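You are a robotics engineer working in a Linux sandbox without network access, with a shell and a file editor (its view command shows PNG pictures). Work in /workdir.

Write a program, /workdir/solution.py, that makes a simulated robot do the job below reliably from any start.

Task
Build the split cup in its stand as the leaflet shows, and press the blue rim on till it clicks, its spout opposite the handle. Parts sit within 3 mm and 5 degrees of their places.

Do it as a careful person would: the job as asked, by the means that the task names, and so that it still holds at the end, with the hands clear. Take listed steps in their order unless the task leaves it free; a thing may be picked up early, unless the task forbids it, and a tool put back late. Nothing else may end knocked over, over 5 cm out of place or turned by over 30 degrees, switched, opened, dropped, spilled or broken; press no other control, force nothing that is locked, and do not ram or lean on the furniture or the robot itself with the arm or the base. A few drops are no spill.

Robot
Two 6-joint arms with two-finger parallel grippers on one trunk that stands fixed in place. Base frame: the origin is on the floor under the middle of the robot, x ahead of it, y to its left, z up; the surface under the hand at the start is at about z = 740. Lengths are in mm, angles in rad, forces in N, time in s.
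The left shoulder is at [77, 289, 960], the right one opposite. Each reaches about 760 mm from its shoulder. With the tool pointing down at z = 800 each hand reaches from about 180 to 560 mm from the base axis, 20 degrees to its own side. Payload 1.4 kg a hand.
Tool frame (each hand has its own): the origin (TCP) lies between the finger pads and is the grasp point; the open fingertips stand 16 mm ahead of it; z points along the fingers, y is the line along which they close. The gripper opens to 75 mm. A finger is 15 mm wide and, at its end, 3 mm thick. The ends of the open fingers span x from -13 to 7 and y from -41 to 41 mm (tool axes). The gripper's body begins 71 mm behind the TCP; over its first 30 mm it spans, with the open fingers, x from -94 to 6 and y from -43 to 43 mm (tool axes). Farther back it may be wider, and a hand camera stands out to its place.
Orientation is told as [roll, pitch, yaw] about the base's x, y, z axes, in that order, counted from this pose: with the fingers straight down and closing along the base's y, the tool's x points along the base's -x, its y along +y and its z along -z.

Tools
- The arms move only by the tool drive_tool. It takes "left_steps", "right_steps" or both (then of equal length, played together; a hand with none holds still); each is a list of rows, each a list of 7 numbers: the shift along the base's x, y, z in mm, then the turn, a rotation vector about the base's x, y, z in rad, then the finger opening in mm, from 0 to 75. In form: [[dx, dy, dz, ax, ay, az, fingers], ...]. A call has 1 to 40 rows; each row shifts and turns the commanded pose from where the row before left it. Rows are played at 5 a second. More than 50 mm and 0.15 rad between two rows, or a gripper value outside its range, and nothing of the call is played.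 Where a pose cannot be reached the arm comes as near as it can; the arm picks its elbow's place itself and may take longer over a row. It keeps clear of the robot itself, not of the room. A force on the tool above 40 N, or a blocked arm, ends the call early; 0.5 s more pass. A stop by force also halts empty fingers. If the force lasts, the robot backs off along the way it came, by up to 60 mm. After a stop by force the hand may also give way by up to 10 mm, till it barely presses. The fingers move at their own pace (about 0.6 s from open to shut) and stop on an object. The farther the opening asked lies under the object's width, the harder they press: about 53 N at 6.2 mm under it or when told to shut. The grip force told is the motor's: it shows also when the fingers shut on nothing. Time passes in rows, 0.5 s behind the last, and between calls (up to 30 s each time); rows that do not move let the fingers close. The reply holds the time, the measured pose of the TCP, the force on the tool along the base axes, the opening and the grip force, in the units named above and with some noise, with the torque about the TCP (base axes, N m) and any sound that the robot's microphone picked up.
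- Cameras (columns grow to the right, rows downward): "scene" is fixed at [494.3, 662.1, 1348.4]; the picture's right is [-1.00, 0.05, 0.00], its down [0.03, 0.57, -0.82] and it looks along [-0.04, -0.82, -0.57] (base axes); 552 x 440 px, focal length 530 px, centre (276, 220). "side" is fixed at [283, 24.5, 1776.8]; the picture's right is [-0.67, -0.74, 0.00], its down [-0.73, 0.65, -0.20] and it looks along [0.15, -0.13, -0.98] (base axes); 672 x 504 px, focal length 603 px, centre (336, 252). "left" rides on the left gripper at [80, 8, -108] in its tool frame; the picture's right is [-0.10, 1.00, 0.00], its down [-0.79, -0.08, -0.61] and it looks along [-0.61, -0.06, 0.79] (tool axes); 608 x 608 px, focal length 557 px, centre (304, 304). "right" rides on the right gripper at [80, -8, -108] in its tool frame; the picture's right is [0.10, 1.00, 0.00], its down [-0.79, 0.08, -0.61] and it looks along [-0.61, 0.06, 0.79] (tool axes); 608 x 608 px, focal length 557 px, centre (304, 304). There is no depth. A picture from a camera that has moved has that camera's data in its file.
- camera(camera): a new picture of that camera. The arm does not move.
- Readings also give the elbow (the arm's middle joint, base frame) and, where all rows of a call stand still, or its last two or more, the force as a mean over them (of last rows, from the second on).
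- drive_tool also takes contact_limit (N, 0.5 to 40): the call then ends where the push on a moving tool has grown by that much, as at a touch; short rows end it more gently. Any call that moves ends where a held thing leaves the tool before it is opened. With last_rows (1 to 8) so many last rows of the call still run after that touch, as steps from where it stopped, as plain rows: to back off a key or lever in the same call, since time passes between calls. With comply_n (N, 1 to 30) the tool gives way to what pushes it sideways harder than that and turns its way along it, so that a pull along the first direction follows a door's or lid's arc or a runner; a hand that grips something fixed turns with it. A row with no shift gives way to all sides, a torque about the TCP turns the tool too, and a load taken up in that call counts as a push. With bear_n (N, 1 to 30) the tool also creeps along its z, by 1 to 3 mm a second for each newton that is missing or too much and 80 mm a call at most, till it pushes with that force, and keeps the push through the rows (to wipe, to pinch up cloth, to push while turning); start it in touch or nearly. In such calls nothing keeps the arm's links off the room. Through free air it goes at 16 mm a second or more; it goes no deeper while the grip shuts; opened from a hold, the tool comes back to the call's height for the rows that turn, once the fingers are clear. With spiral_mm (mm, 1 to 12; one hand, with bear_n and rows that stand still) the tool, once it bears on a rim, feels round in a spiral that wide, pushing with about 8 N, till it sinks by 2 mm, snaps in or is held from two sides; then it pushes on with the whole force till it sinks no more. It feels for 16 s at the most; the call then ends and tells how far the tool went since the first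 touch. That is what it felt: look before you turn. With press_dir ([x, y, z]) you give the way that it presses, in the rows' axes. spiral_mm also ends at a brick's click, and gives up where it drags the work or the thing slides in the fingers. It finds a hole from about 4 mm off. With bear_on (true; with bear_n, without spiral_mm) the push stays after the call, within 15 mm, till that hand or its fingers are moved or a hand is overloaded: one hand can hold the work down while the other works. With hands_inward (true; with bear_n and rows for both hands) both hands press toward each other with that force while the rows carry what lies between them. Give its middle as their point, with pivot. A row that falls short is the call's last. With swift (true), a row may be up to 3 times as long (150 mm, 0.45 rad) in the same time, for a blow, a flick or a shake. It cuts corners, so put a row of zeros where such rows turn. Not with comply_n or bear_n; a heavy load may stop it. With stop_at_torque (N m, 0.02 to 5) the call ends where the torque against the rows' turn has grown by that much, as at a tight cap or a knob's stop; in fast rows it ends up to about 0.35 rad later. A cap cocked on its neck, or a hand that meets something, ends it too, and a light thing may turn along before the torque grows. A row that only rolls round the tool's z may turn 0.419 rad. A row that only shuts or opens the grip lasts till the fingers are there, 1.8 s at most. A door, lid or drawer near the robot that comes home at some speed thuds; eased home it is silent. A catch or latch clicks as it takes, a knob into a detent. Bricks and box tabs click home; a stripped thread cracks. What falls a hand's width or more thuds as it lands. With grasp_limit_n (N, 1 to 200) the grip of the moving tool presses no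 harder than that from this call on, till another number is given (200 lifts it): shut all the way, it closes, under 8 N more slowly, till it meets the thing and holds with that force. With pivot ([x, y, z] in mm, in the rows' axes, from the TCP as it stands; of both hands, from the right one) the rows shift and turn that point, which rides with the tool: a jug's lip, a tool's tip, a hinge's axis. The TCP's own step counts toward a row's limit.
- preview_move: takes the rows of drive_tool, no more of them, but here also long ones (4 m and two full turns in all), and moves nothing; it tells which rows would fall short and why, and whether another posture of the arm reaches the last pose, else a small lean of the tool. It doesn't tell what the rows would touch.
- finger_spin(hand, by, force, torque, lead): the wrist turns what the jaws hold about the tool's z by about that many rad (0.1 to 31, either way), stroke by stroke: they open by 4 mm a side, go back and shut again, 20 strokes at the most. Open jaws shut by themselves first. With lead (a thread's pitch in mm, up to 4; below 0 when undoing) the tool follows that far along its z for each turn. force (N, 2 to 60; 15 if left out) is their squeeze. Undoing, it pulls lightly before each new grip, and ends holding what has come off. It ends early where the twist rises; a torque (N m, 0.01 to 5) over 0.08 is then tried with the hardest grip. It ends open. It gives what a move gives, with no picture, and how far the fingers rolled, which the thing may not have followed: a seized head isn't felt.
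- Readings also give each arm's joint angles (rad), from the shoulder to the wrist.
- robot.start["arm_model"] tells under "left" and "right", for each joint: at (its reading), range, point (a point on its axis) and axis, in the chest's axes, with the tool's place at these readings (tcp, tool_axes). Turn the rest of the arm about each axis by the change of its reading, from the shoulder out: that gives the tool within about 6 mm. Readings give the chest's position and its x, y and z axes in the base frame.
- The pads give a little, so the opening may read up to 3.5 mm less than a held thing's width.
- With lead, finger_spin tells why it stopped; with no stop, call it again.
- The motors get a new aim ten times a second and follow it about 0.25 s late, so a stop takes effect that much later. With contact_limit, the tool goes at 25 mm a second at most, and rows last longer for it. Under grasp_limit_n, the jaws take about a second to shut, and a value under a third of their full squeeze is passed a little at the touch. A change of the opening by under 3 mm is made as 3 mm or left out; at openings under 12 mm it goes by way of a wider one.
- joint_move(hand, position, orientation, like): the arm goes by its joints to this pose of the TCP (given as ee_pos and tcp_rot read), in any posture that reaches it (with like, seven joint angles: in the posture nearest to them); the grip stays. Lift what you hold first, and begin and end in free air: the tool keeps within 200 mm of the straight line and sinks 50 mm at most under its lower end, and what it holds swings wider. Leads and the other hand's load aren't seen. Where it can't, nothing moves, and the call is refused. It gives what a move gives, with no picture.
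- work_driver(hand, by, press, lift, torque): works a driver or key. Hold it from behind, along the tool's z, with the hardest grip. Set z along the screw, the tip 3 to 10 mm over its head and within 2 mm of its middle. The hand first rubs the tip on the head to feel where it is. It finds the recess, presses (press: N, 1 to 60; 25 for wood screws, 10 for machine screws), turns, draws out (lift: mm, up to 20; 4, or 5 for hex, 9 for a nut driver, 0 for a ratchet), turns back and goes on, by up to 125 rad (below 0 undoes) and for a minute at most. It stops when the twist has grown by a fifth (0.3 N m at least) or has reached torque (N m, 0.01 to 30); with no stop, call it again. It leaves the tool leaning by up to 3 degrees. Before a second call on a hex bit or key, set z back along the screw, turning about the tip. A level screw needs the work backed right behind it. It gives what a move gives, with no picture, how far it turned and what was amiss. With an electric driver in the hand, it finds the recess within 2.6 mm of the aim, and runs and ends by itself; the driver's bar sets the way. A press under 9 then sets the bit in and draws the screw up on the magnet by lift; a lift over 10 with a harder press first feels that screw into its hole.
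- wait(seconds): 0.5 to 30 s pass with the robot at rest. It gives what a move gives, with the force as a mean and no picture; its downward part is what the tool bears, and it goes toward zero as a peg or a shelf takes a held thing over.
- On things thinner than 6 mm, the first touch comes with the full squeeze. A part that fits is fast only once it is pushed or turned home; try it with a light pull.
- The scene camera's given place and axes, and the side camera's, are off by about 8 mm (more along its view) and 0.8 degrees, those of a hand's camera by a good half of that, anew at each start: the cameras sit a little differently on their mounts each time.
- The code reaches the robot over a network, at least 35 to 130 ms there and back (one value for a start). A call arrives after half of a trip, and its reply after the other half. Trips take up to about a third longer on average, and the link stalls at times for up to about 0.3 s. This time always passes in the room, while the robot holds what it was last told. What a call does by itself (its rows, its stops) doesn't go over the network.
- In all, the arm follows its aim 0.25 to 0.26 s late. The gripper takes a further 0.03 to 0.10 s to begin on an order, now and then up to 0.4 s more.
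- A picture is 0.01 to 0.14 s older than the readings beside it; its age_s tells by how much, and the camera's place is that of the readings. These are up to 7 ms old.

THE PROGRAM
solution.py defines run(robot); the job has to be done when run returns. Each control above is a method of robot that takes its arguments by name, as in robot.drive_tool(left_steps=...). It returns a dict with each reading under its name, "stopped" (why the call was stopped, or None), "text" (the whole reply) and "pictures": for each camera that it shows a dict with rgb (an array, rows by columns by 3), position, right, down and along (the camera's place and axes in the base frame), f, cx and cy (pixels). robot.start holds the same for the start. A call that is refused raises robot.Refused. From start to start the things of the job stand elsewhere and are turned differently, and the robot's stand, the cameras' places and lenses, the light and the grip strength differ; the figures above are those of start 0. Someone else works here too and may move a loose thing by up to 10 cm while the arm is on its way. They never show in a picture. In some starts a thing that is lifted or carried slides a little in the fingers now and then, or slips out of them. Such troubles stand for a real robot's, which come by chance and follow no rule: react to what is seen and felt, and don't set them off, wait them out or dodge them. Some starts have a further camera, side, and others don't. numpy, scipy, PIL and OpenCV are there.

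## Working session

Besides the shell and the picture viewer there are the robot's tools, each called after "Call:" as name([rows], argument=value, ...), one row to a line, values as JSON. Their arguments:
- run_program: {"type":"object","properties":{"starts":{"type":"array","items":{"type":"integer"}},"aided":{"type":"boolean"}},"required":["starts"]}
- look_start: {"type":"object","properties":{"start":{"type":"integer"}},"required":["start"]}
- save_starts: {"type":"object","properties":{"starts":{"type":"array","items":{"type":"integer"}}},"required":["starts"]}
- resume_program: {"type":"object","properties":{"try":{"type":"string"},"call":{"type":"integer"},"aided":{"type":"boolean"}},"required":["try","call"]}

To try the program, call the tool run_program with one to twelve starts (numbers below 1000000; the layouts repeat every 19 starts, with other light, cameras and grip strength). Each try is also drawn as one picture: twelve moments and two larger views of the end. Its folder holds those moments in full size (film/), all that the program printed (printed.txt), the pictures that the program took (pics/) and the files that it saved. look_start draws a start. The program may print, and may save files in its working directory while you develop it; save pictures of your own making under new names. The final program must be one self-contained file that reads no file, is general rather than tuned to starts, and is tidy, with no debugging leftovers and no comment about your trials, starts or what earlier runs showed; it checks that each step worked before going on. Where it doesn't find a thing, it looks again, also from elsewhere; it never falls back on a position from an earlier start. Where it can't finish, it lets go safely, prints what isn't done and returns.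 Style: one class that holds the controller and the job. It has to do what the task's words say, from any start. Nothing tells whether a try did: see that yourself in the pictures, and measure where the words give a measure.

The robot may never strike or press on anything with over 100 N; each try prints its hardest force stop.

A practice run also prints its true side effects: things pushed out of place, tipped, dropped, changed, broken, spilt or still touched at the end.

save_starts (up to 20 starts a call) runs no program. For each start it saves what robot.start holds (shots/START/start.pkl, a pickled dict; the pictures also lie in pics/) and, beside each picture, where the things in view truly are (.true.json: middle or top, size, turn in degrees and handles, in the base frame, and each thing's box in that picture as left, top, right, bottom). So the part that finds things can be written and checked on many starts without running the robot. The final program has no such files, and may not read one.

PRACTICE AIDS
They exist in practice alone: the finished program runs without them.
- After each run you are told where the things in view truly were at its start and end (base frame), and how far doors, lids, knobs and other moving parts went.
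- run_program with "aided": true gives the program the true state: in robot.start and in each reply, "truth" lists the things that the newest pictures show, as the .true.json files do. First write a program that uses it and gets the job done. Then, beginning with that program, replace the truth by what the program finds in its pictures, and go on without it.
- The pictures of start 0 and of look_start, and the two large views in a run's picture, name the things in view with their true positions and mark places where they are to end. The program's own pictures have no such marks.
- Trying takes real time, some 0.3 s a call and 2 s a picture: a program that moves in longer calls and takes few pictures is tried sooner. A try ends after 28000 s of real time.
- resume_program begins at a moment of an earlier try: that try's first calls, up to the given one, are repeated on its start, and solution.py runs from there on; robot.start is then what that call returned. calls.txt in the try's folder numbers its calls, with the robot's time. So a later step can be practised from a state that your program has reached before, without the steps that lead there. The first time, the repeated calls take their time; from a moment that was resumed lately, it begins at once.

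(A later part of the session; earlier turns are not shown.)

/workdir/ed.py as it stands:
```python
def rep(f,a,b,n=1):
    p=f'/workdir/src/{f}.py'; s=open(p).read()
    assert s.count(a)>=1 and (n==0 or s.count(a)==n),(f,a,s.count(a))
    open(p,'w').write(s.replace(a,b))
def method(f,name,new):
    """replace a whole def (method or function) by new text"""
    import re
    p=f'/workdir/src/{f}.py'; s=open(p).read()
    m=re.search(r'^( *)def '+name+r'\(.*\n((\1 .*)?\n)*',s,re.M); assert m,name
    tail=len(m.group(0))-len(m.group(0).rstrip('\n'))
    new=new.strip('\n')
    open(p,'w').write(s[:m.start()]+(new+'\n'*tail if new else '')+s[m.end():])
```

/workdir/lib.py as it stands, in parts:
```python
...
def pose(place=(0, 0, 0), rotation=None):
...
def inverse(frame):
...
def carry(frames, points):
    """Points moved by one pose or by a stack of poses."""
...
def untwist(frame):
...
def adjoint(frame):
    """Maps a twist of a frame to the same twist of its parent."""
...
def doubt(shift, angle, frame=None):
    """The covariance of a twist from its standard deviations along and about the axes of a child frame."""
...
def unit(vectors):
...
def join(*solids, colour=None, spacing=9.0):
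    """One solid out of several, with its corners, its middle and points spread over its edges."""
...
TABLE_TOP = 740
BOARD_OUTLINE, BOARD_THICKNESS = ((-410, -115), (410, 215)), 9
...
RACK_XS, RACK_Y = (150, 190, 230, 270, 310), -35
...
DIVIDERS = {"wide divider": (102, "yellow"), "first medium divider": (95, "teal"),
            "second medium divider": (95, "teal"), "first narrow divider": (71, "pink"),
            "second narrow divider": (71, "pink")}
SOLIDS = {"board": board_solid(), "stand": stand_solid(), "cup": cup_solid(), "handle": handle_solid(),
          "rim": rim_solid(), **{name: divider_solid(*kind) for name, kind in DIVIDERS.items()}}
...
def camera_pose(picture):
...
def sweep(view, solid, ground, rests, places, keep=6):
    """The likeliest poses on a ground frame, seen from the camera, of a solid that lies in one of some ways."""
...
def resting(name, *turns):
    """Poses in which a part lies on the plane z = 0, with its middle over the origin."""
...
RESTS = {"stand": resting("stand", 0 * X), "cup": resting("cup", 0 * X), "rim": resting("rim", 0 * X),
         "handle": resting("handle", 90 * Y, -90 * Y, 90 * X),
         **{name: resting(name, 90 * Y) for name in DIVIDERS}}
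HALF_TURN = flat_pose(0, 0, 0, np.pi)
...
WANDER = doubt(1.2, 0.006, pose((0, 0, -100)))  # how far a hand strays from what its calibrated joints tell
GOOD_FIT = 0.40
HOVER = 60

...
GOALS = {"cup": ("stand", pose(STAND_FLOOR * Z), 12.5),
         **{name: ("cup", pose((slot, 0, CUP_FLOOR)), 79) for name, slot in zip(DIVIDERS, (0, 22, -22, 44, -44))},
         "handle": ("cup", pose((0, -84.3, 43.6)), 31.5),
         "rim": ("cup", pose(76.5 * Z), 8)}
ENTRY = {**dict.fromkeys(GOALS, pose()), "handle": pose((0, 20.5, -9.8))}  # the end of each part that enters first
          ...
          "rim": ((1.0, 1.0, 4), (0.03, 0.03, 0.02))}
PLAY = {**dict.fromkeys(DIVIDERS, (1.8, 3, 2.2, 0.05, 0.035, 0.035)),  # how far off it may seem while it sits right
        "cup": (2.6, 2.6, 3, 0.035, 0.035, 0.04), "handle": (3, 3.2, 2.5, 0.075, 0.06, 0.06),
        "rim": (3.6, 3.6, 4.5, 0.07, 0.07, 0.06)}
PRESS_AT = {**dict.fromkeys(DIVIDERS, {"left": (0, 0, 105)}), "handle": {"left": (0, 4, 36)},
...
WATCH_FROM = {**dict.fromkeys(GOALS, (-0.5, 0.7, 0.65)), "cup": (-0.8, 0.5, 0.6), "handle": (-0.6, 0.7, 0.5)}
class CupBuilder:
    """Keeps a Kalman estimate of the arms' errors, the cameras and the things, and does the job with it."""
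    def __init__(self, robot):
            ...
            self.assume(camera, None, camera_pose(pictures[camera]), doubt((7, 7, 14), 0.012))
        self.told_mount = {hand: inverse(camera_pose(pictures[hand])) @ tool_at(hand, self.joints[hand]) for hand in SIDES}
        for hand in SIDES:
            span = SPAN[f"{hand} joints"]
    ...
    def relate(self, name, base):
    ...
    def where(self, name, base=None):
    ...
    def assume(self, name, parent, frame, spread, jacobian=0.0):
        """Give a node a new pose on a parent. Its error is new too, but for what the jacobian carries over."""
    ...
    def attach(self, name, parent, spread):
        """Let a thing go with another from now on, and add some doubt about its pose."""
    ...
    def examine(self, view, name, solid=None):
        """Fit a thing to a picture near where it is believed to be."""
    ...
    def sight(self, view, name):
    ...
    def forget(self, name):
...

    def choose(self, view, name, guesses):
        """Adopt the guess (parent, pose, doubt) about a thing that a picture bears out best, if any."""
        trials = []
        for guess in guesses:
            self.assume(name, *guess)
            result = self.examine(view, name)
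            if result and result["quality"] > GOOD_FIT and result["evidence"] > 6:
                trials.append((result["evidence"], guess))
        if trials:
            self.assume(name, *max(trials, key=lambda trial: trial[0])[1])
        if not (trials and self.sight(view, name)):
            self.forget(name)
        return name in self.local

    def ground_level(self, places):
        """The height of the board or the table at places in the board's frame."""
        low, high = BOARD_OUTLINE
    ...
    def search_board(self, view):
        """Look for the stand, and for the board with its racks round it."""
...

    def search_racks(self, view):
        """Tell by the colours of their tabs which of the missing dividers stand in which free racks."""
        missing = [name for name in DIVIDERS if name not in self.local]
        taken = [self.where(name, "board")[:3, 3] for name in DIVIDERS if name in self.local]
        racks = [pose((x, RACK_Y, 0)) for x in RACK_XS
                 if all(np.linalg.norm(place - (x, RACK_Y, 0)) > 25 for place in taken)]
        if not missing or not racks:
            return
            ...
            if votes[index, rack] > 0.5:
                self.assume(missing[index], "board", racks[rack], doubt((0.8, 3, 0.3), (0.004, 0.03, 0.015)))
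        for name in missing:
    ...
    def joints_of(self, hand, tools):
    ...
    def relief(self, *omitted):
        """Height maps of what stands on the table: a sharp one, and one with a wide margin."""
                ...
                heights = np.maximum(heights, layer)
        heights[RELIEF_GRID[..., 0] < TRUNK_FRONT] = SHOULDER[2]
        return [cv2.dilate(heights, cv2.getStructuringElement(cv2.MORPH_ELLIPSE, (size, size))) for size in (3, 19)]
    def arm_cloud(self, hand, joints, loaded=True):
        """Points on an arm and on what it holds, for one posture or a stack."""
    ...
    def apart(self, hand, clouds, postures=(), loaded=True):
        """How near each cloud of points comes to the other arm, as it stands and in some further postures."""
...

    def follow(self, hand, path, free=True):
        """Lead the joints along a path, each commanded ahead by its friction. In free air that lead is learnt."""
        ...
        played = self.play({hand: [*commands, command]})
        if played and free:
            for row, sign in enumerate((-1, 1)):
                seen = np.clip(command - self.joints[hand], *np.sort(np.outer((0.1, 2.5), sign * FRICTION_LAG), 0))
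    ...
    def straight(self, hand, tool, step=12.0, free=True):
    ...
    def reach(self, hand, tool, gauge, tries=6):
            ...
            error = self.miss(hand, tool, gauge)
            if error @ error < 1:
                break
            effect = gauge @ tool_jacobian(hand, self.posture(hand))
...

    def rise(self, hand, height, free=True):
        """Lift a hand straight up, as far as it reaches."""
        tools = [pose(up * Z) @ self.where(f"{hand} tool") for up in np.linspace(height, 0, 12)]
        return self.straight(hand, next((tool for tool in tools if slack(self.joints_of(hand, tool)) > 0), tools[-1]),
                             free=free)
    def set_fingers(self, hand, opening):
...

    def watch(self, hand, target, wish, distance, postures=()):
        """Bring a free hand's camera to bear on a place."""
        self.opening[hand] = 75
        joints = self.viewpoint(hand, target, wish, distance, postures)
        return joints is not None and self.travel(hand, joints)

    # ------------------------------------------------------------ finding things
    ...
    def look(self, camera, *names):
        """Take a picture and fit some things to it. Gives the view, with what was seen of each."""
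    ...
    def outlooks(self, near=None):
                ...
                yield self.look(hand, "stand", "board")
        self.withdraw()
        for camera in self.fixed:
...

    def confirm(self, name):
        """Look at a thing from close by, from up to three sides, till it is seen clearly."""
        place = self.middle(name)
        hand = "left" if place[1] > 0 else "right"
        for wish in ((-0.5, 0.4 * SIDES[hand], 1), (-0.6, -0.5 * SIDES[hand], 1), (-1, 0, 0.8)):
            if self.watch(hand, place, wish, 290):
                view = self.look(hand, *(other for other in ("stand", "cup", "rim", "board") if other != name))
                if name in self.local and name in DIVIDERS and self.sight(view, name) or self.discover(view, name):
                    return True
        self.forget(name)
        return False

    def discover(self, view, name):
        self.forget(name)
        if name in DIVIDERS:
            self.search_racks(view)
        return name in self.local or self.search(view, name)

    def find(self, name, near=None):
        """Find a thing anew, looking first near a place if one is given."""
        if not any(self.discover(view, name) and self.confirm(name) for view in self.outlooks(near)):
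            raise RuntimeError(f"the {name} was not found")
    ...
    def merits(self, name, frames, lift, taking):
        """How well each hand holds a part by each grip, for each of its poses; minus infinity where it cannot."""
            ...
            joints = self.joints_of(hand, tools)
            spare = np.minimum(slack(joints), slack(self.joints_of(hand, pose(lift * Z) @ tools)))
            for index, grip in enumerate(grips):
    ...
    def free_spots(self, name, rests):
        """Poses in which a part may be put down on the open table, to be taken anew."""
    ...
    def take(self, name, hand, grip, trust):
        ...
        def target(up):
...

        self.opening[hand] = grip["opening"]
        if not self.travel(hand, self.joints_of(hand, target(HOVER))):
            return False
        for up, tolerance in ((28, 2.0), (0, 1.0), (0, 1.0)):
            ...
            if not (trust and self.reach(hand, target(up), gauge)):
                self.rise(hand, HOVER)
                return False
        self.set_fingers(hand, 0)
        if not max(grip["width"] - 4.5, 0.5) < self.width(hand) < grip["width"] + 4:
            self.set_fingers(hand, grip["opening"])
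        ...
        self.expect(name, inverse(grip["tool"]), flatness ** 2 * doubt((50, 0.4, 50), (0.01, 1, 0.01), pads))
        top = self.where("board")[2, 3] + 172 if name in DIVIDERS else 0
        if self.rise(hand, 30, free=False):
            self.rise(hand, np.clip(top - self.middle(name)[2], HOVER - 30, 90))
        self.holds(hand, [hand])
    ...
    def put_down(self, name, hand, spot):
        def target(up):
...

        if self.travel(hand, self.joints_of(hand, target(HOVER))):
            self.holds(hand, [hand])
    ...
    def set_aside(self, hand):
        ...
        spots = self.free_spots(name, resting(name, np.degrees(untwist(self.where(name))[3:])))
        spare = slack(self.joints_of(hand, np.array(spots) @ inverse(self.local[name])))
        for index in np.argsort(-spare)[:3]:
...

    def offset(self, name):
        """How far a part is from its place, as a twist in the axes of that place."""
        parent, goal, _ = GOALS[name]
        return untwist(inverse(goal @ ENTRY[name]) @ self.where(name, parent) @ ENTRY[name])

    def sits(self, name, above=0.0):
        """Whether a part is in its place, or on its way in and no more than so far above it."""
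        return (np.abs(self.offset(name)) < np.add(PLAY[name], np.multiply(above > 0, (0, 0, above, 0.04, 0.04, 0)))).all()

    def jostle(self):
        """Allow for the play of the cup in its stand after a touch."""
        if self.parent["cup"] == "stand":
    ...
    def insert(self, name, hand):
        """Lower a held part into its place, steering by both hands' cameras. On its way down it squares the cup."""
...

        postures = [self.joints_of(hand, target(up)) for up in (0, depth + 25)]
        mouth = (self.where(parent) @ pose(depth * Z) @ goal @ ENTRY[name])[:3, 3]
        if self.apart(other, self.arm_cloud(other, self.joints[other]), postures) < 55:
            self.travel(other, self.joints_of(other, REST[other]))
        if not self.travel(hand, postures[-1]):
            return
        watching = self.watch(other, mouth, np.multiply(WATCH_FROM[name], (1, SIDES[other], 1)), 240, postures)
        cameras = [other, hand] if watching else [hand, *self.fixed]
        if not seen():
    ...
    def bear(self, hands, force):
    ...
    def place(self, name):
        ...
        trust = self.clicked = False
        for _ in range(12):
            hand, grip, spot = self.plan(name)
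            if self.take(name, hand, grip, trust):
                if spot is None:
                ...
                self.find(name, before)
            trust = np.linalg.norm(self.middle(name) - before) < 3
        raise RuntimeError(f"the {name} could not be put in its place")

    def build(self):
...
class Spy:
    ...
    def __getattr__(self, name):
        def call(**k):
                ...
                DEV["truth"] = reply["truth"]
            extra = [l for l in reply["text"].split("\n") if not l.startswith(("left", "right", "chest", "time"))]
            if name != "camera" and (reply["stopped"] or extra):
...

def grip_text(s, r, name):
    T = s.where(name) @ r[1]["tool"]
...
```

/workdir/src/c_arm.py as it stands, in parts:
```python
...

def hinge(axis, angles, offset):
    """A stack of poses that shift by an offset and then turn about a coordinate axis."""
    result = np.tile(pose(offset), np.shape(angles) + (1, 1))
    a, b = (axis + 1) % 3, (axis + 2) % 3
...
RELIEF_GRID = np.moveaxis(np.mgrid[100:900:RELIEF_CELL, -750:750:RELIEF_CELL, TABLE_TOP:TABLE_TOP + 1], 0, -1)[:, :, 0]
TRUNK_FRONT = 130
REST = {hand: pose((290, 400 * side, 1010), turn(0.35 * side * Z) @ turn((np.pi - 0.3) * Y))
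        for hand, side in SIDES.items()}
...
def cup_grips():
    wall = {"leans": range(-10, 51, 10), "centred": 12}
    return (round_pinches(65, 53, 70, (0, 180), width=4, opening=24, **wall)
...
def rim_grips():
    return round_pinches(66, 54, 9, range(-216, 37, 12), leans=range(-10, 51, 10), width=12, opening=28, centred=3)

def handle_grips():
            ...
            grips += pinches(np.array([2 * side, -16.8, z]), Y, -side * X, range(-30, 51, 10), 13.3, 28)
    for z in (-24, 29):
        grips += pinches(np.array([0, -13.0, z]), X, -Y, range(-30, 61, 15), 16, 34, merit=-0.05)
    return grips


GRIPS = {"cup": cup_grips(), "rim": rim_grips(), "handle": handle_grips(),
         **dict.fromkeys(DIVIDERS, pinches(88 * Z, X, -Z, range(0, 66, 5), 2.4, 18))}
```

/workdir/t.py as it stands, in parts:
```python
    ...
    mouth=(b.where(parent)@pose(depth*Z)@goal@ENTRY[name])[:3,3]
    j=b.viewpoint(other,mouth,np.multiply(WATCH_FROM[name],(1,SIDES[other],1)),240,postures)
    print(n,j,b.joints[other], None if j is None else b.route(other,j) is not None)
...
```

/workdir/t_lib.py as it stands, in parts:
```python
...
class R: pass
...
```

View /workdir/v/m.png

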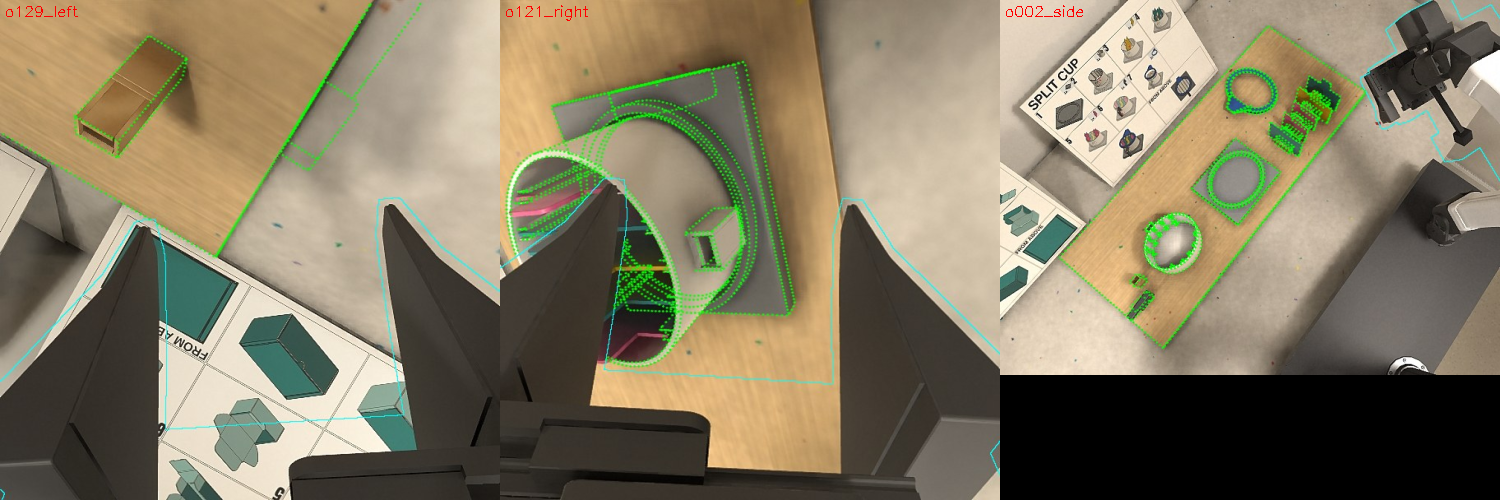

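```bash
cd /workdir && cp -r src bak/src014 && cat > /tmp/e.py <<'EOF'
import sys,re; sys.path.insert(0,'/workdir')
from ed import *
# ---- arm
method('c_arm','slack','''
def slack(hand, joints):
    """How far the joints can turn before they reach a limit or bring the hand too near the trunk."""
    points = carry(tool_at(hand, joints), HAND_CORNERS)[..., None, ::2]
    room = (points - TRUNK_CORNERS).max(-1).min((-1, -2))
    return np.minimum(np.minimum(joints - JOINT_LOW, JOINT_HIGH - joints).min(-1), room / 400)
''')
rep('c_arm','''

def hinge(''','''
HAND_CORNERS = [(x, side * y, z) for side in (-1, 1) for x, y, z in (
    (0, 41, 16), (-94, 44, -62), (6, 44, -62), (102, 22, -100), (102, 22, -134), (-139, 38, -205), (-9, 38, -205))]
TRUNK_CORNERS = np.array([(165, 900), (135, 1060)])  # x and z of the steps of the space that the robot keeps free


def hinge('''[1:].join(['','']) if False else '''HAND_CORNERS = [(x, side * y, z) for side in (-1, 1) for x, y, z in (
    (0, 41, 16), (-94, 44, -62), (6, 44, -62), (102, 22, -100), (102, 22, -134), (-80, 38, -205), (-9, 38, -205))]
TRUNK_CORNERS = np.array([(165, 900), (135, 1060)])  # x and z of the steps of the space that the robot keeps free


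def hinge(''')
rep('c_arm','TRUNK_FRONT = 130\n','')
rep('c_arm','leans=range(-10, 51, 10), width=12','leans=range(-10, 51, 5), width=12')
rep('c_arm','"leans": range(-10, 51, 10), "centred": 12','"leans": range(-10, 51, 5), "centred": 12')
rep('c_arm','''    for z in (-24, 29):
        grips += pinches(np.array([0, -13.0, z]), X, -Y, range(-30, 61, 15), 16, 34, merit=-0.05)
    return grips
''','''    for y, z, inward in ((-15, 28, Y), (-16, 4, Y), (-6, 29, -Z), (-13, -24, -Y), (14, 29, -Y), (-17, -26, Z)):
        grips += pinches(np.array([0.0, y, z]), X, inward, range(-45, 61, 15), 16, 34)
    return grips


def divider_grips():
    """By the faces of the tab, or by its edges where the divider lies flat."""
    grips = pinches(88 * Z, X, -Z, range(0, 66, 5), 2.4, 18)
    for side in (-1, 1):
        grips += pinches(np.array([4.8 * side, 0, 91]), Y, -side * X, range(0, 46, 5), 28, 42, merit=-0.2)
    return grips
''')
rep('c_arm','''handle_grips(),
         **dict.fromkeys(DIVIDERS, pinches(88 * Z, X, -Z, range(0, 66, 5), 2.4, 18))}''','''handle_grips(), **dict.fromkeys(DIVIDERS, divider_grips())}''')
# ---- seeing
rep('d_see','resting("handle", 90 * Y, -90 * Y, 90 * X)','resting("handle", 90 * Y, -90 * Y, -90 * X, 90 * X, 180 * X)')
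rep('d_see','GOOD_FIT = 0.40','GOOD_FIT, CLEAR_FIT = 0.40, 0.50  # the share of its edges that must show to keep track of a thing, and to find it')
rep('d_see','(1.8, 3, 2.2, 0.05, 0.035, 0.035)','(1.8, 3, 2.2, 0.05, 0.06, 0.04)')
rep('d_see','(3.6, 3.6, 4.5, 0.07, 0.07, 0.06)','(3.6, 3.6, 4.5, 0.07, 0.07, 0.05)')
method('d_see','choose','''
    def choose(self, view, name, guesses):
        """Adopt the guess (parent, pose, doubt) about a resting thing that a picture bears out best, if any."""
        heights, trials = self.relief(name)[0], []
        for guess in guesses:
            self.assume(name, *guess)
            result = self.examine(view, name)
            if result and result["quality"] > CLEAR_FIT and result["evidence"] > 6:
                if headroom(heights, carry(self.where(view["camera"]) @ result["frame"], SOLIDS[name]["points"])) < 10:
                    trials.append((result["evidence"], guess))
        if trials:
            self.assume(name, *max(trials, key=lambda trial: trial[0])[1])
        if not (trials and self.sight(view, name)):
            self.forget(name)
        return name in self.local
''')
method('d_see','search','''
    def search(self, view, name, hints=()):
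        """Look for a thing all over a picture, and where some guesses hint that it may be."""
        self.forget(name)
        solid = SOLIDS[name]
        if name == "stand":
            parent, level = None, (6, 6, 3)
            places = np.mgrid[300:800:6, -450:450:6, 0:1].reshape(3, -1).T + (TABLE_TOP + BOARD_THICKNESS) * Z
        else:
            parent, level = "board", (6, 6, 0.3)
            places = np.mgrid[-620:620:6, -400:220:6, 0:1].reshape(3, -1).T.astype(float)
            places[:, 2] = self.ground_level(places)
            places = places[headroom(self.relief()[0], carry(self.where("board"), places)[:, None]) > -12]
        frames = sweep(view, solid, self.where(parent, view["camera"]), RESTS[name], places)
        if name == "cup":
            frames = [frame @ flip for frame in frames[:4] for flip in (pose(), HALF_TURN)]
        guesses = [(parent, frame, doubt(level, (0.003, 0.003, 0.12), pose(solid["middle"], frame[:3, :3].T)))
                   for frame in frames]
        if name in DIVIDERS:
            guesses += [("board", rack, IN_RACK) for rack in self.free_racks()]
        return self.choose(view, name, [*guesses, *hints])
''')
rep('d_see','''        taken = [self.where(name, "board")[:3, 3] for name in DIVIDERS if name in self.local]
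        racks = [pose((x, RACK_Y, 0)) for x in RACK_XS
                 if all(np.linalg.norm(place - (x, RACK_Y, 0)) > 25 for place in taken)]
''','''        racks = self.free_racks()
''')
rep('d_see','''    def search_racks(''','''    def free_racks(self):
        taken = [self.where(name, "board")[:3, 3] for name in DIVIDERS if name in self.local]
        return [pose((x, RACK_Y, 0)) for x in RACK_XS
                if all(np.linalg.norm(place - (x, RACK_Y, 0)) > 25 for place in taken)]

    def search_racks(''')
rep('d_see','racks[rack], doubt((0.8, 3, 0.3), (0.004, 0.03, 0.015)))','racks[rack], IN_RACK)')
rep('d_see','HOVER = 60','IN_RACK = doubt((0.8, 3, 0.3), (0.004, 0.03, 0.015))\nHOVER, LEAST_LIFT = 60, 32')
rep('d_see','''        self.told_mount = {hand: inverse(camera_pose(pictures[hand])) @ tool_at(hand, self.joints[hand]) for hand in SIDES}''',
'''        self.told_mount = {hand: inverse(camera_pose(pictures[hand])) @ tool_at(hand, self.joints[hand])
                           for hand in SIDES}''')
# ---- moving
rep('e_move','heights[RELIEF_GRID[..., 0] < TRUNK_FRONT] = SHOULDER[2]','heights[RELIEF_GRID[..., 0] < TRUNK_CORNERS[0, 0] - 45] = TRUNK_CORNERS[0, 1]')
method('e_move','route','''
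    def route(self, hand, goal, gap):
        """Postures on a way to a goal that keeps clear of the things and, by a gap, of the other arm; or None."""
        start, wide = self.joints[hand], self.relief()[1]
        ends = self.arm_cloud(hand, np.array([start, goal]))
        height, gap = np.minimum(headroom(wide, ends) - 3, 25), min(self.apart(hand, ends[0]) - 5, gap)
        spare = min(*slack(hand, np.array([start, goal])), 0) - 0.01
        if self.apart(hand, ends[1]) < gap:
            return None
        rest, random = self.joints_of(hand, REST[hand]), np.random.default_rng(0)
        ways = [[start, start + first * RAISE, *middle, goal + last * RAISE, goal]
                for middle in ([], [(start + goal + rest) / 3 + 0.3 * RAISE], [rest + 0.2 * RAISE])
                for first, last in sorted(itertools.product((0, 0.12, 0.3, 0.55), repeat=2), key=sum)]
        ways += [[start, *(end + size * (RAISE + 0.6 * random.standard_normal(6)) for end in (start, goal)), goal]
                 for size in np.linspace(0.1, 0.6, 400)]
        for way in ways:
            path = np.concatenate([np.linspace(a, b, 2 + int(np.abs((b - a) / TRAVEL_STEP).max()))[1:]
                                   for a, b in zip(way, way[1:])])
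            if slack(hand, path).min() > spare:
                clouds = self.arm_cloud(hand, path)
                needed = (height + 0.3 * np.linalg.norm(clouds[:, None, 0] - ends[:, 0], axis=2)).min(1)
                if (headroom(wide, clouds) > np.minimum(needed, 25)).all() and self.apart(hand, clouds).min() > gap:
                    return path
        return None
''')
rep('e_move','        if played and free:\n','        if played and free and not self.touches(hand):\n')
rep('e_move','''    def follow(''','''    def touches(self, hand):
        return self.reply[f"{hand}_contact_force"][2] > 9

    def follow(''')
rep('e_move','''            if error @ error < 1:
''','''            if error @ error < 1 or self.touches(hand):
''')
method('e_move','travel','''
    def travel(self, hand, goal, gap=50, ask=True):
        """Go to a posture through free air. The other arm, if it is idle, can be asked to give way."""
        path = self.route(hand, goal, gap)
        if path is None and ask and self.opening[OTHER[hand]] > 0 and self.retire(OTHER[hand]):
            path = self.route(hand, goal, gap)
        if path is None:
            return False
        before = path[-3] if len(path) > 2 else self.joints[hand]
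        return self.follow(hand, [*path[:-2], *(goal + (before - goal) * share for share in (0.45, 0.15, 0))])

    def retire(self, hand):
        return self.travel(hand, self.joints_of(hand, REST[hand]), ask=False)

    def withdraw(self):
        for hand in [hand for hand in SIDES if not self.retire(hand)]:
            self.retire(hand)

    def above(self, hand, tool, height):
        """The pose that lies a height over another, or as much of that height as the arm reaches."""
        tools = np.array([pose(up * Z) @ tool for up in np.linspace(height, 0, 16)])
        return tools[np.minimum(slack(hand, self.joints_of(hand, tools)), 0.01).argmax()]

    def approach(self, hand, tool, height, clearance=0):
        """Go to a height over a pose, with the other arm out of the way down to it and up to a clearance over it."""
        postures = [self.joints_of(hand, self.above(hand, tool, up)) for up in (height, 0, clearance)]
        if self.apart(hand, self.arm_cloud(hand, np.array(postures))).min() < 55:
            self.retire(OTHER[hand])
        return self.travel(hand, postures[0])
''')
method('e_move','rise','''
    def rise(self, hand, height, free=True):
        return self.straight(hand, self.above(hand, self.where(f"{hand} tool"), height), free=free)
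''')
method('e_move','viewpoint','''
    def viewpoints(self, hand, target, wish, distance, postures):
        """Some free postures from which a hand's camera sees a place from about a direction and a distance."""
        tools = pose(target) @ OUTLOOKS[:, None] @ [pose(-distance * scale * AIM) for scale in (0.85, 1, 1.25, 1.6)]
        eyes = tools.reshape(-1, 4, 4)
        joints = self.joints_of(hand, eyes @ inverse(self.local[hand]))
        lines = eyes[:, :3, 3] - target
        merit = (unit(lines) @ unit(wish) - 0.4 * np.abs(np.log(np.linalg.norm(lines, axis=1) / distance))
                 - 0.025 * np.linalg.norm(joints - self.joints[hand], axis=1))
        usable = np.flatnonzero(slack(hand, joints) > 0.06)
        sharp, wide = self.relief()
        for batch in np.array_split(usable[np.argsort(-merit[usable])], 1 + len(usable) // 700):
            clouds = self.arm_cloud(hand, joints[batch])
            batch = batch[(headroom(wide, clouds) > 35) & (self.apart(hand, clouds, postures) > 60)]
            if len(batch):
                rays = target + unit(lines[batch])[:, None] * np.arange(75, 0.8 * distance, 15)[:, None]
                blocked = (0.7 * (headroom(sharp, rays) < 0)
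                           + 0.02 * np.maximum(35 - self.apart(hand, rays, postures, loaded=False), 0))
                yield joints[batch[(merit[batch] - blocked).argmax()]]
''')
method('e_move','watch','''
    def watch(self, hand, target, wish, distance, postures=()):
        """Bring a free hand's camera to bear on a place, clear of the other arm also in some further postures."""
        self.opening[hand] = 75
        return any(self.travel(hand, joints) for joints in self.viewpoints(hand, target, wish, distance, postures))
''')
# ---- finding and planning
method('f_job','withdraw','')
method('f_job','discover','')
rep('f_job','self.discover(view, name) and','self.search(view, name) and')
method('f_job','confirm','''
    def confirm(self, name):
        """Look for a thing from close by, round where it was last, from up to three sides till it is seen clearly."""
        place, last = self.middle(name), self.where(name, "board")
        centre = pose(SOLIDS[name]["middle"], last[:3, :3].T)
        hints = [("board", last, doubt(3, 0.05, centre)), ("board", pose(-25 * Z) @ last, doubt((8, 8, 20), 0.2, centre))]
        hand = "left" if place[1] > 0 else "right"
        if np.linalg.norm(self.where(f"{OTHER[hand]} tool")[:3, 3] - place) < 200:
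            self.retire(OTHER[hand])
        for wish in ((-0.5, 0.4 * SIDES[hand], 1), (-0.6, -0.5 * SIDES[hand], 1), (-1, 0, 0.8)):
            if self.watch(hand, place, wish, 290):
                view = self.look(hand, *(other for other in ("stand", "cup", "rim", "board") if other != name))
                if self.search(view, name, hints):
                    return True
        self.forget(name)
        return False
''')
rep('f_job','''np.minimum(slack(joints), slack(self.joints_of(hand, pose(lift * Z) @ tools)))''','''np.minimum(slack(hand, joints), slack(hand, self.joints_of(hand, pose(lift * Z) @ tools)))''')
method('f_job','plan','''
    def plan(self, name, tried):
        """The hand and the grip to take a part with, and a pose to put it down in first if it cannot go straight.

        Grips count for less if they are like those that a hand has tried in vain.
        """
        parent, goal, depth = GOALS[name]
        flips = np.array([pose(), HALF_TURN] if name in DIVIDERS else [pose()])
        here = self.merits(name, self.where(name) @ flips, max(self.climb(name), LEAST_LIFT), True)
        for hand, grip in tried:
            likeness = np.array([(other["tool"] * grip["tool"])[:3, :3].sum() for other in GRIPS[name]]) - 3
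            here[:, list(SIDES).index(hand)] -= 0.2 * np.exp(10 * likeness)
        there = self.merits(name, [self.where(parent) @ goal], depth + 15, False)[0]
        merit, spot = here + there, None
        if merit.max() < -0.8:
            spots = self.free_spots(name, RESTS[name][:3])
            between = self.merits(name, spots, LEAST_LIFT, True)
            onward = (between + there).max((1, 2))
            onward = np.maximum(onward, (between + (between + onward[:, None, None]).max(0)).max((1, 2)) - 0.5)
            detours = here + (between + onward[:, None, None])[:, None] - 0.5
            if detours.max() > merit.max():
                index = detours.max((1, 2, 3)).argmax()
                merit, spot = detours[index], spots[index]
        if not np.isfinite(merit.max()):
            raise RuntimeError(f"the {name} cannot be taken as it lies")
        flip, side, index = np.unravel_index(merit.argmax(), merit.shape)
        jacobian = adjoint(flips[flip]) @ self.relate(name, self.parent[name])[1]
        self.assume(name, self.parent[name], self.local[name] @ flips[flip], 0.0, jacobian)
        return list(SIDES)[side], GRIPS[name][index], spot

    def climb(self, name):
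        """How far a part has to be lifted to clear what stands round it."""
        return min(12 - headroom(self.relief(name)[1], carry(self.where(name), SOLIDS[name]["points"])), 120)
''')
# ---- doing
rep('g_do','''        self.opening[hand] = grip["opening"]
        if not self.travel(hand, self.joints_of(hand, target(HOVER))):''','''        self.opening[hand] = grip["opening"]
        lift = max(self.climb(name), 120 * self.where(name)[2, 2] * (name in DIVIDERS), HOVER)
        if not self.approach(hand, target(0), HOVER, lift):''')
rep('g_do','''        top = self.where("board")[2, 3] + 172 if name in DIVIDERS else 0
''','')
rep('g_do','self.rise(hand, np.clip(top - self.middle(name)[2], HOVER - 30, 90))','self.rise(hand, lift - 30)')
rep('g_do','''        self.set_fingers(hand, 0)
''','''        if self.touches(hand):
            self.bear([hand], 1)
        self.set_fingers(hand, 0)
''')
rep('g_do','if self.travel(hand, self.joints_of(hand, target(HOVER))):','if self.approach(hand, target(0), HOVER):')
rep('g_do','spare = slack(self.joints_of(','spare = slack(hand, self.joints_of(')
rep('g_do','np.minimum(slack(joints), slack(self.joints_of(','np.minimum(slack(hand, joints), slack(hand, self.joints_of(')
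method('g_do','offset','''
    def offset(self, name):
        """How far a part is from its place, as a twist of that point of it which is level with the place's mouth."""
        parent, goal, depth = GOALS[name]
        frame = inverse(goal @ ENTRY[name]) @ self.where(name, parent) @ ENTRY[name]
        level = pose(np.clip(depth - frame[2, 3], 0, depth) * Z)
        return untwist(inverse(level) @ frame @ level)
''')
method('g_do','sits','''
    def sits(self, name, above=0.0):
        """Whether a part is in its place, or on its way in and no more than so far above it."""
        allowance = np.multiply(above > 0, (0, 0, above, 0.04, 0.04, 0))
        return (np.abs(self.offset(name)) < PLAY[name] + allowance).all()
''')
rep('g_do','''        postures = [self.joints_of(hand, target(up)) for up in (0, depth + 25)]
        mouth = (self.where(parent) @ pose(depth * Z) @ goal @ ENTRY[name])[:3, 3]
        if self.apart(other, self.arm_cloud(other, self.joints[other]), postures) < 55:
            self.travel(other, self.joints_of(other, REST[other]))
        if not self.travel(hand, postures[-1]):
            return
        watching = self.watch(other, mouth, np.multiply(WATCH_FROM[name], (1, SIDES[other], 1)), 240, postures)
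''','''        if not self.approach(hand, target(0), depth + 25):
            return
        mouth = (self.where(parent) @ pose(depth * Z) @ goal @ ENTRY[name])[:3, 3]
        wish = np.multiply(WATCH_FROM[name], (1, SIDES[other], 1))
        watching = self.watch(other, mouth, wish, 240, [self.joints_of(hand, target(0))])
''')
rep('g_do','''            self.rise(hand, HOVER)
        self.attach(name, self.parent[name], doubt((1.5''','''            self.rise(hand, HOVER)
            self.set_fingers(hand, 50)
        self.attach(name, self.parent[name], doubt((1.5''')
rep('g_do','''        for _ in range(12):
            hand, grip, spot = self.plan(name)
''','''        tried = []
        for _ in range(12):
            hand, grip, spot = self.plan(name, tried)
''')
rep('g_do','''            trust = np.linalg.norm(self.middle(name) - before) < 3
''','''            trust = np.linalg.norm(self.middle(name) - before) < 3
            tried.append((hand, grip))
''')
rep('z_dev','''if not l.startswith(("left", "right", "chest", "time"))]''','''if not l.startswith(("left_", "right_", "chest", "time", "stopped"))]''')
rep('z_dev','def grip_text(s, r, name):','def grip_text(s, r, name, *a):')
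EOF
python /tmp/e.py && python build.py dev && sed -n 12,22p src/c_arm.py && cat t_find.py t_lib.py
```

```text
FRICTION_LAG = np.array([0.006, 0.020, 0.014, 0.011, 0.011, 0.007])  # how far a moving joint trails its command
BACKLASH = np.array([0.0025, 0.001, 0.001, 0, 0.001, 0])
LEAST_STEP = np.array([0.002, 0.006, 0.007, 0.004, 0.004, 0.004])  # how far it slips once it breaks free
STIFFNESS = np.array([80.0, 70.0, 80.0, 20.0, 10.0, 10.0]) * 1000  # N mm per rad
HAND_BODIES = [np.array(list(itertools.product(*sides)), float) for sides in (
    ((-94, -61, -27, 6), (-44, -15, 15, 44), (-62, -90)), ((-72, -44, -16), (-28, 0, 28), (-95, -130, -170)),
    ((-15, 20, 45, 66), (-9, 9), (-108, -122)), ((68, 102), (-22, 0, 22), (-100, -134)))]
HAND_CORNERS = [(x, side * y, z) for side in (-1, 1) for x, y, z in (
    (0, 41, 16), (-94, 44, -62), (6, 44, -62), (102, 22, -100), (102, 22, -134), (-80, 38, -205), (-9, 38, -205))]
TRUNK_CORNERS = np.array([(165, 900), (135, 1060)])  # x and z of the steps of the space that the robot keeps free

import sys,os,pickle,json,glob,time
exec(''.join(open(f'/workdir/src/{f}.py').read() for f in('a_geometry','b_vision','c_arm','d_see')))
from mont import mont
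np.set_printoptions(precision=1,suppress=True,linewidth=200)
def overlay(b,view,rgb,scale=1):
    im=rgb[...,::-1].copy(); im[view['free']==0]//=2
    im=cv2.resize(im,None,fx=scale,fy=scale,interpolation=cv2.INTER_CUBIC)
    items=[(SOLIDS[n],b.where(n,view['camera'])) for n in b.things()]
    for k,(s,T) in enumerate(items):
        o=outline(view,s,T,[x for j,x in enumerate(items) if j!=k],spacing=4/scale)
        for p in (project(view,carry(T,o['points']))+.5)*scale-.5:
            cv2.circle(im,(int(p[0]*16),int(p[1]*16)),10,[(0,0,255),(0,255,0),(255,0,255)][k%3],-1,cv2.LINE_AA,4)
    return im
class R: pass
old=CupBuilder.accept
Q={}
def acc(s,r):
    if r: Q[r['name']]=(round(float(r['quality']),2),round(float(r['evidence'])),round(r.get('surprise',0)))
    return old(s,r)
CupBuilder.accept=acc
ims=[]
cam=sys.argv[1]
for n in map(int,sys.argv[2:]):
    r=R(); r.start=pickle.load(open(f'shots/{n}/start.pkl','rb'))
    truth=[t for f in glob.glob(f'shots/{n}/pics/*.true.json') for t in json.load(open(f))['things']]
    t0=time.time(); Q.clear()
    b=CupBuilder(r)
    for h in SIDES: b.calibrate(h)
    v=b.view(cam,r.start['pictures'][cam])
    if b.search_board(v):
        for k in('cup','rim','handle'): b.search(v,k)
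        b.search_racks(v)
    out=[]
    for k,tn in(('stand','cup stand'),('cup','split cup'),('rim','spout rim'),('handle','cup handle')):
        if k in b.local:
            t=[t for t in truth if t['name']==tn][0]; F=b.where(k)
            dy=(np.degrees(np.arctan2(F[1,0],F[0,0]))-t['yaw']+180)%360-180
            out.append(f"{k} {np.round(carry(F,SOLIDS[k]['middle'])-t['centre']).astype(int)} {dy if k!='handle' else F[2,0]:.0f} {Q[k][:2]}")
        else: out.append(k+' NONE')
    print(n,f'{time.time()-t0:.0f}s',Q['left tool'],Q['right tool'],Q.get('board'),*out,sum(k in b.local for k in DIVIDERS))
    ims.append(overlay(b,v,r.start['pictures'][cam]['rgb'],1.5))
mont(ims[:4],2,'v/a.png')
import sys,os,pickle,json,glob,time
exec(''.join(open(f'/workdir/src/{f}.py').read() for f in('a_geometry','b_vision','c_arm','d_see')))
from mont import mont
np.set_printoptions(precision=1,suppress=True,linewidth=200)
def overlay(b,view,rgb,scale=1):
    im=rgb[...,::-1].copy(); im[view['free']==0]//=2
    im=cv2.resize(im,None,fx=scale,fy=scale,interpolation=cv2.INTER_CUBIC)
    items=[(SOLIDS[n],b.where(n,view['camera'])) for n in b.things()]
    for k,(s,T) in enumerate(items):
        o=outline(view,s,T,[x for j,x in enumerate(items) if j!=k],spacing=4/scale)
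        for p in (project(view,carry(T,o['points']))+.5)*scale-.5:
            cv2.circle(im,(int(p[0]*16),int(p[1]*16)),10,[(0,0,255),(0,255,0),(255,0,255)][k%3],-1,cv2.LINE_AA,4)
    return im
class R: pass
old=CupBuilder.accept
Q={}
def acc(s,r):
    if r: Q[r['name']]=(round(float(r['quality']),2),round(float(r['evidence'])),round(r.get('surprise',0)))
    return old(s,r)
CupBuilder.accept=acc
```

```bash
cd /workdir && cat > /tmp/e.py <<'EOF'
import sys,re; sys.path.insert(0,'/workdir')
from ed import *
rep('g_do','''            hand, grip, spot = self.plan(name, tried)
''','''            hand, grip, spot = self.plan(name, tried)
            origin = self.middle(name)
''')
rep('g_do','''            trust = np.linalg.norm(self.middle(name) - before) < 3
            tried.append((hand, grip))
''','''            trust = np.linalg.norm(self.middle(name) - origin) < 5
            if trust:
                tried.append((hand, grip))
''')
EOF
python /tmp/e.py; sed -i "s/'c_arm','d_see')/'c_arm','d_see','e_move','f_job','g_do')/" t_find.py t_lib.py; export OMP_NUM_THREADS=1 OPENBLAS_NUM_THREADS=1; (python t_find.py scene $(seq 0 19) > /tmp/a.txt 2>&1 &  python t_find.py side $(seq 0 19) > /tmp/b.txt 2>&1; wait); cat /tmp/a.txt /tmp/b.txt | sed -E 's/\[[^]]*\] //g; s/^([0-9]+ [0-9]+s) \([^)]*\) \([^)]*\)/\1/'
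```

```text
0 20s (0.49, 41, 0) stand 0 (0.66, 143) cup 1 (0.73, 198) rim 0 (0.78, 78) handle 0 (0.68, 29) 5
1 21s (0.5, 47, 1) stand 1 (0.74, 167) cup -1 (0.75, 189) rim 1 (0.77, 75) handle -1 (0.74, 40) 5
2 22s (0.49, 48, 1) stand 1 (0.74, 184) cup 0 (0.77, 180) rim 1 (0.78, 89) handle -1 (0.74, 31) 5
3 18s (0.61, 80, 0) stand -0 (0.74, 159) cup 1 (0.74, 114) rim -0 (0.77, 85) handle 0 (0.64, 16) 5
4 21s (0.52, 55, 1) stand 1 (0.76, 157) cup 1 (0.71, 122) rim -1 (0.75, 63) handle -1 (0.82, 36) 5
5 3s None stand NONE cup NONE rim NONE handle NONE 0
6 22s (0.68, 76, 0) stand -0 (0.68, 132) cup -1 (0.74, 168) rim -12 (0.71, 74) handle -1 (0.82, 39) 4
7 22s (0.46, 41, 0) stand -1 (0.68, 154) cup -1 (0.75, 203) rim -2 (0.77, 80) handle -1 (0.74, 33) 5
8 21s (0.44, 31, 1) stand 1 (0.74, 195) cup 0 (0.74, 207) rim 2 (0.77, 84) handle 1 (0.66, 29) 5
9 20s (0.57, 78, 0) stand -0 (0.74, 181) cup -178 (0.61, 101) rim -0 (0.77, 99) handle -1 (0.63, 22) 5
10 23s (0.57, 61, 1) stand 0 (0.72, 127) cup 0 (0.75, 153) rim 1 (0.77, 60) handle -1 (0.77, 41) 5
11 20s (0.6, 86, 0) stand -1 (0.73, 162) cup 1 (0.74, 120) rim -1 (0.78, 89) handle -1 (0.8, 18) 5
12 18s (0.65, 56, 0) stand 0 (0.66, 97) cup 0 (0.76, 159) rim 0 (0.78, 105) handle -1 (0.52, 13) 2
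13 22s (0.53, 59, 1) stand -0 (0.72, 138) cup -0 (0.74, 152) rim -20 (0.68, 65) handle -1 (0.77, 44) 5
14 18s (0.64, 75, 1) stand 1 (0.72, 176) cup -3 (0.73, 131) rim -1 (0.77, 99) handle -1 (0.6, 16) 4
15 20s (0.57, 77, 0) stand 1 (0.72, 175) cup 1 (0.69, 122) rim 0 (0.76, 98) handle -1 (0.68, 24) 5
16 20s (0.61, 66, 0) stand -0 (0.71, 135) cup -1 (0.73, 147) rim -0 (0.77, 65) handle -1 (0.8, 35) 3
17 20s (0.5, 47, 1) stand -1 (0.71, 150) cup -1 (0.74, 205) rim -2 (0.77, 72) handle -1 (0.78, 38) 5
18 19s (0.49, 44, 1) stand 0 (0.72, 160) cup -0 (0.74, 185) rim 0 (0.78, 78) handle -1 (0.72, 36) 5
19 21s (0.48, 44, 0) stand 1 (0.7, 141) cup 1 (0.72, 152) rim 2 (0.78, 73) handle 0 (0.66, 24) 5
0 20s (0.65, 119, 0) stand 1 (0.74, 221) cup NONE rim -0 (0.76, 104) handle -0 (0.67, 23) 5
1 20s (0.59, 99, 0) stand -0 (0.78, 177) cup -1 (0.75, 171) rim -1 (0.76, 97) handle -1 (0.76, 45) 5
2 22s (0.66, 100, 1) stand 0 (0.76, 198) cup NONE rim 1 (0.76, 84) handle -1 (0.68, 27) 2
3 20s (0.57, 83, 0) stand 0 (0.77, 234) cup NONE rim -0 (0.76, 96) handle -0 (0.68, 28) 5
4 23s (0.67, 113, 1) stand -1 (0.76, 165) cup 1 (0.74, 94) rim 0 (0.76, 83) handle -1 (0.75, 35) 5
5 23s (0.66, 85, 0) stand -0 (0.81, 183) cup 0 (0.75, 105) rim -2 (0.78, 78) handle -1 (0.72, 27) 5
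6 23s (0.65, 110, 0) stand 0 (0.76, 206) cup 1 (0.72, 127) rim -1 (0.77, 90) handle -0 (0.62, 22) 5
7 22s (0.56, 86, 0) stand 0 (0.75, 167) cup -1 (0.76, 181) rim 0 (0.77, 102) handle -1 (0.8, 34) 5
8 21s (0.64, 107, 0) stand -0 (0.76, 210) cup NONE rim 0 (0.76, 93) handle 1 (0.77, 23) 4
9 21s (0.61, 94, 0) stand 0 (0.77, 144) cup 0 (0.73, 151) rim -1 (0.76, 85) handle -1 (0.78, 32) 5
10 26s (0.48, 60, 1) stand 0 (0.77, 171) cup -0 (0.77, 155) rim -15 (0.59, 48) handle -1 (0.73, 47) 3
11 23s (0.65, 105, 0) stand 0 (0.78, 213) cup NONE rim -3 (0.77, 86) handle -1 (0.83, 29) 5
12 19s (0.59, 106, 0) stand -0 (0.77, 238) cup 0 (0.75, 190) rim -1 (0.76, 100) handle -0 (0.6, 23) 5
13 22s (0.67, 108, 0) stand -0 (0.81, 224) cup 0 (0.74, 155) rim -1 (0.75, 81) handle -1 (0.8, 36) 5
14 22s (0.66, 107, 0) stand -0 (0.8, 213) cup 1 (0.74, 122) rim -1 (0.75, 85) handle -1 (0.79, 33) 4
15 22s (0.67, 84, 0) stand 1 (0.8, 167) cup 0 (0.73, 105) rim 0 (0.78, 84) handle -1 (0.79, 20) 5
16 19s (0.66, 108, 0) stand 0 (0.78, 214) cup -3 (0.73, 138) rim -1 (0.78, 98) handle 0 (0.52, 9) 5
17 18s (0.62, 98, 0) stand 0 (0.78, 226) cup 0 (0.73, 155) rim -0 (0.76, 86) handle -0 (0.67, 22) 5
18 21s (0.55, 87, 0) stand -0 (0.72, 146) cup 0 (0.74, 188) rim -1 (0.76, 96) handle -1 (0.8, 50) 5
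19 4s None stand NONE cup NONE rim NONE handle NONE 0
```

```bash
cd /workdir && cat > /tmp/e.py <<'EOF'
import sys,re; sys.path.insert(0,'/workdir')
from ed import *
rep('d_see','''                if headroom(heights, carry(self.where(view["camera"]) @ result["frame"], SOLIDS[name]["points"])) < 10:
''','''                points = carry(self.where(view["camera"]) @ result["frame"], SOLIDS[name]["points"])
                if headroom(heights, points) < 0.03 * np.linalg.norm(result["frame"][:3, 3]):
''')
EOF
python /tmp/e.py; export OMP_NUM_THREADS=1 OPENBLAS_NUM_THREADS=1; (python t_find.py side 0 2 > /tmp/a.txt 2>&1 &  python t_find.py side 3 8 > /tmp/b.txt 2>&1; wait); cat /tmp/a.txt /tmp/b.txt | sed -E 's/\[[^]]*\] //g; s/^([0-9]+ [0-9]+s) \([^)]*\) \([^)]*\)/\1/'
cat > t_plan.py <<'EOF'
exec(open('t_lib.py').read())
for n in map(int,sys.argv[1:]):
    f=f'v/st{n}.pkl'
    if not os.path.exists(f):
        r=R(); r.start=pickle.load(open(f'shots/{n}/start.pkl','rb'))
        b=CupBuilder(r)
        for cam in (('side','scene') if n in(5,6,9,13) else ('scene','side')):
            v=b.view(cam,r.start['pictures'][cam])
            if 'board' in b.local: b.sight(v,'stand'); b.sight(v,'board')
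            elif not b.search_board(v): continue
            for k in('cup','rim','handle'):
                if k not in b.local: b.search(v,k)
            b.search_racks(v)
        b.reply={k:x for k,x in b.reply.items() if k!='pictures'}; del b.robot
        pickle.dump(b.__dict__,open(f,'wb'))
    b=CupBuilder.__new__(CupBuilder); b.__dict__.update(pickle.load(open(f,'rb')))
    out=[]; t0=time.time()
    for name in GOALS:
        s=name.split()[-1][:3]+':' if name not in DIVIDERS else ''
        for k in range(5):
            if name not in b.local: break
            try: hand,grip,spot=b.plan(name,[])[:3]
            except RuntimeError: s+='NO'; break
            s+=hand[0].upper()
            if spot is None:
                s+=f"{b.merits(name,[b.where(GOALS[name][0])@GOALS[name][1]],GOALS[name][2]+15,False)[0,int(hand=='right'),[g is grip for g in GRIPS[name]].index(True)]:.1f}".replace('-0','') ; break
            b.assume(name,'board',inverse(b.where('board'))@spot,doubt(1,.01))
        b.assume(name,*GOALS[name][:2],doubt(1,.01)); out.append(s)
    print(n,*out,f'{time.time()-t0:.0f}s',flush=True)
EOF
(python t_plan.py $(seq 0 9) > /tmp/a.txt 2>&1 &  python t_plan.py $(seq 10 18) > /tmp/b.txt 2>&1; wait); cat /tmp/a.txt /tmp/b.txt
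```

```text
0 20s (0.65, 119, 0) stand 1 (0.74, 221) cup NONE rim -0 (0.76, 104) handle -0 (0.67, 23) 5
2 21s (0.66, 100, 1) stand 0 (0.76, 198) cup NONE rim 1 (0.76, 84) handle -1 (0.68, 27) 2
3 21s (0.57, 83, 0) stand 0 (0.77, 234) cup NONE rim -0 (0.76, 96) handle -0 (0.68, 28) 5
8 20s (0.64, 107, 0) stand -0 (0.76, 210) cup NONE rim 0 (0.76, 93) handle 1 (0.77, 23) 4
0 cup:L.0 R.0 R.1 R.1 R.1 R.1 han:LR.2 rim:R.2 4s
1 cup:R.1 R.0 R.1 R.1 R.1 R.1 han:LL.4 rim:R.1 4s
2 cup:L.0 R.0 R.1 R.1 R.1 R.2 han:L.4 rim:R.2 3s
3 cup:LR.0 R.0 R.1 R.1 R.1 R.1 han:L.1 rim:R.1 4s
4 cup:L.0 R.0 R.1 R.2 R.1 R.2 han:LL.4 rim:R.1 4s
5 cup:L.0 R.0 R.1 R.1 R.1 R.1 han:LL.3 rim:R.2 4s
6 cup:L.0 R.1 R.1 R.2 R.1 R.2 han:NO rim:RR.1 6s
7 cup:L.0 R.0 R.1 R.1 R.1 R.1 han:L.4 rim:R.1 3s
8 cup:L.0 R.1 R.1 R.2 R.1 R.2 han:RR.4 rim:RL.1 6s
9 cup:L.0 R.0 R.1 R.1 R.1 R.1 han:LL.4 rim:R.2 4s
10 cup:L.0 R.0 R.1 R.1 R.1 R.1 han:LL.4 rim:R.1 4s
11 cup:L.0 R.1 R.1 R.2 R.1 R.2 han:LL.3 rim:RR.1 6s
12 cup:LR.0 R.0 R.1 R.1 R.1 R.1 han:LL.4 rim:RR.1 7s
13 cup:LR.0 R.0 R.1 R.1 R.1 R.1 han:LL.3 rim:RR.0 7s
14 cup:LR.0 R.0 R.1 R.1 R.1 R.1 han:LL.4 rim:R.1 5s
15 cup:R.1 R.0 R.1 R.1 R.1 R.1 han:LL.4 rim:R.1 4s
16 cup:LR.0 R.0 R.1 R.1 R.1 R.1 han:L.3 rim:R.1 4s
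17 cup:LR.0 R.0 R.1 R.1 R.1 R.1 han:LL.4 rim:R.1 5s
18 cup:L.0 R.0 R.1 R.1 R.1 R.1 han:LL.4 rim:R.1 4s
```

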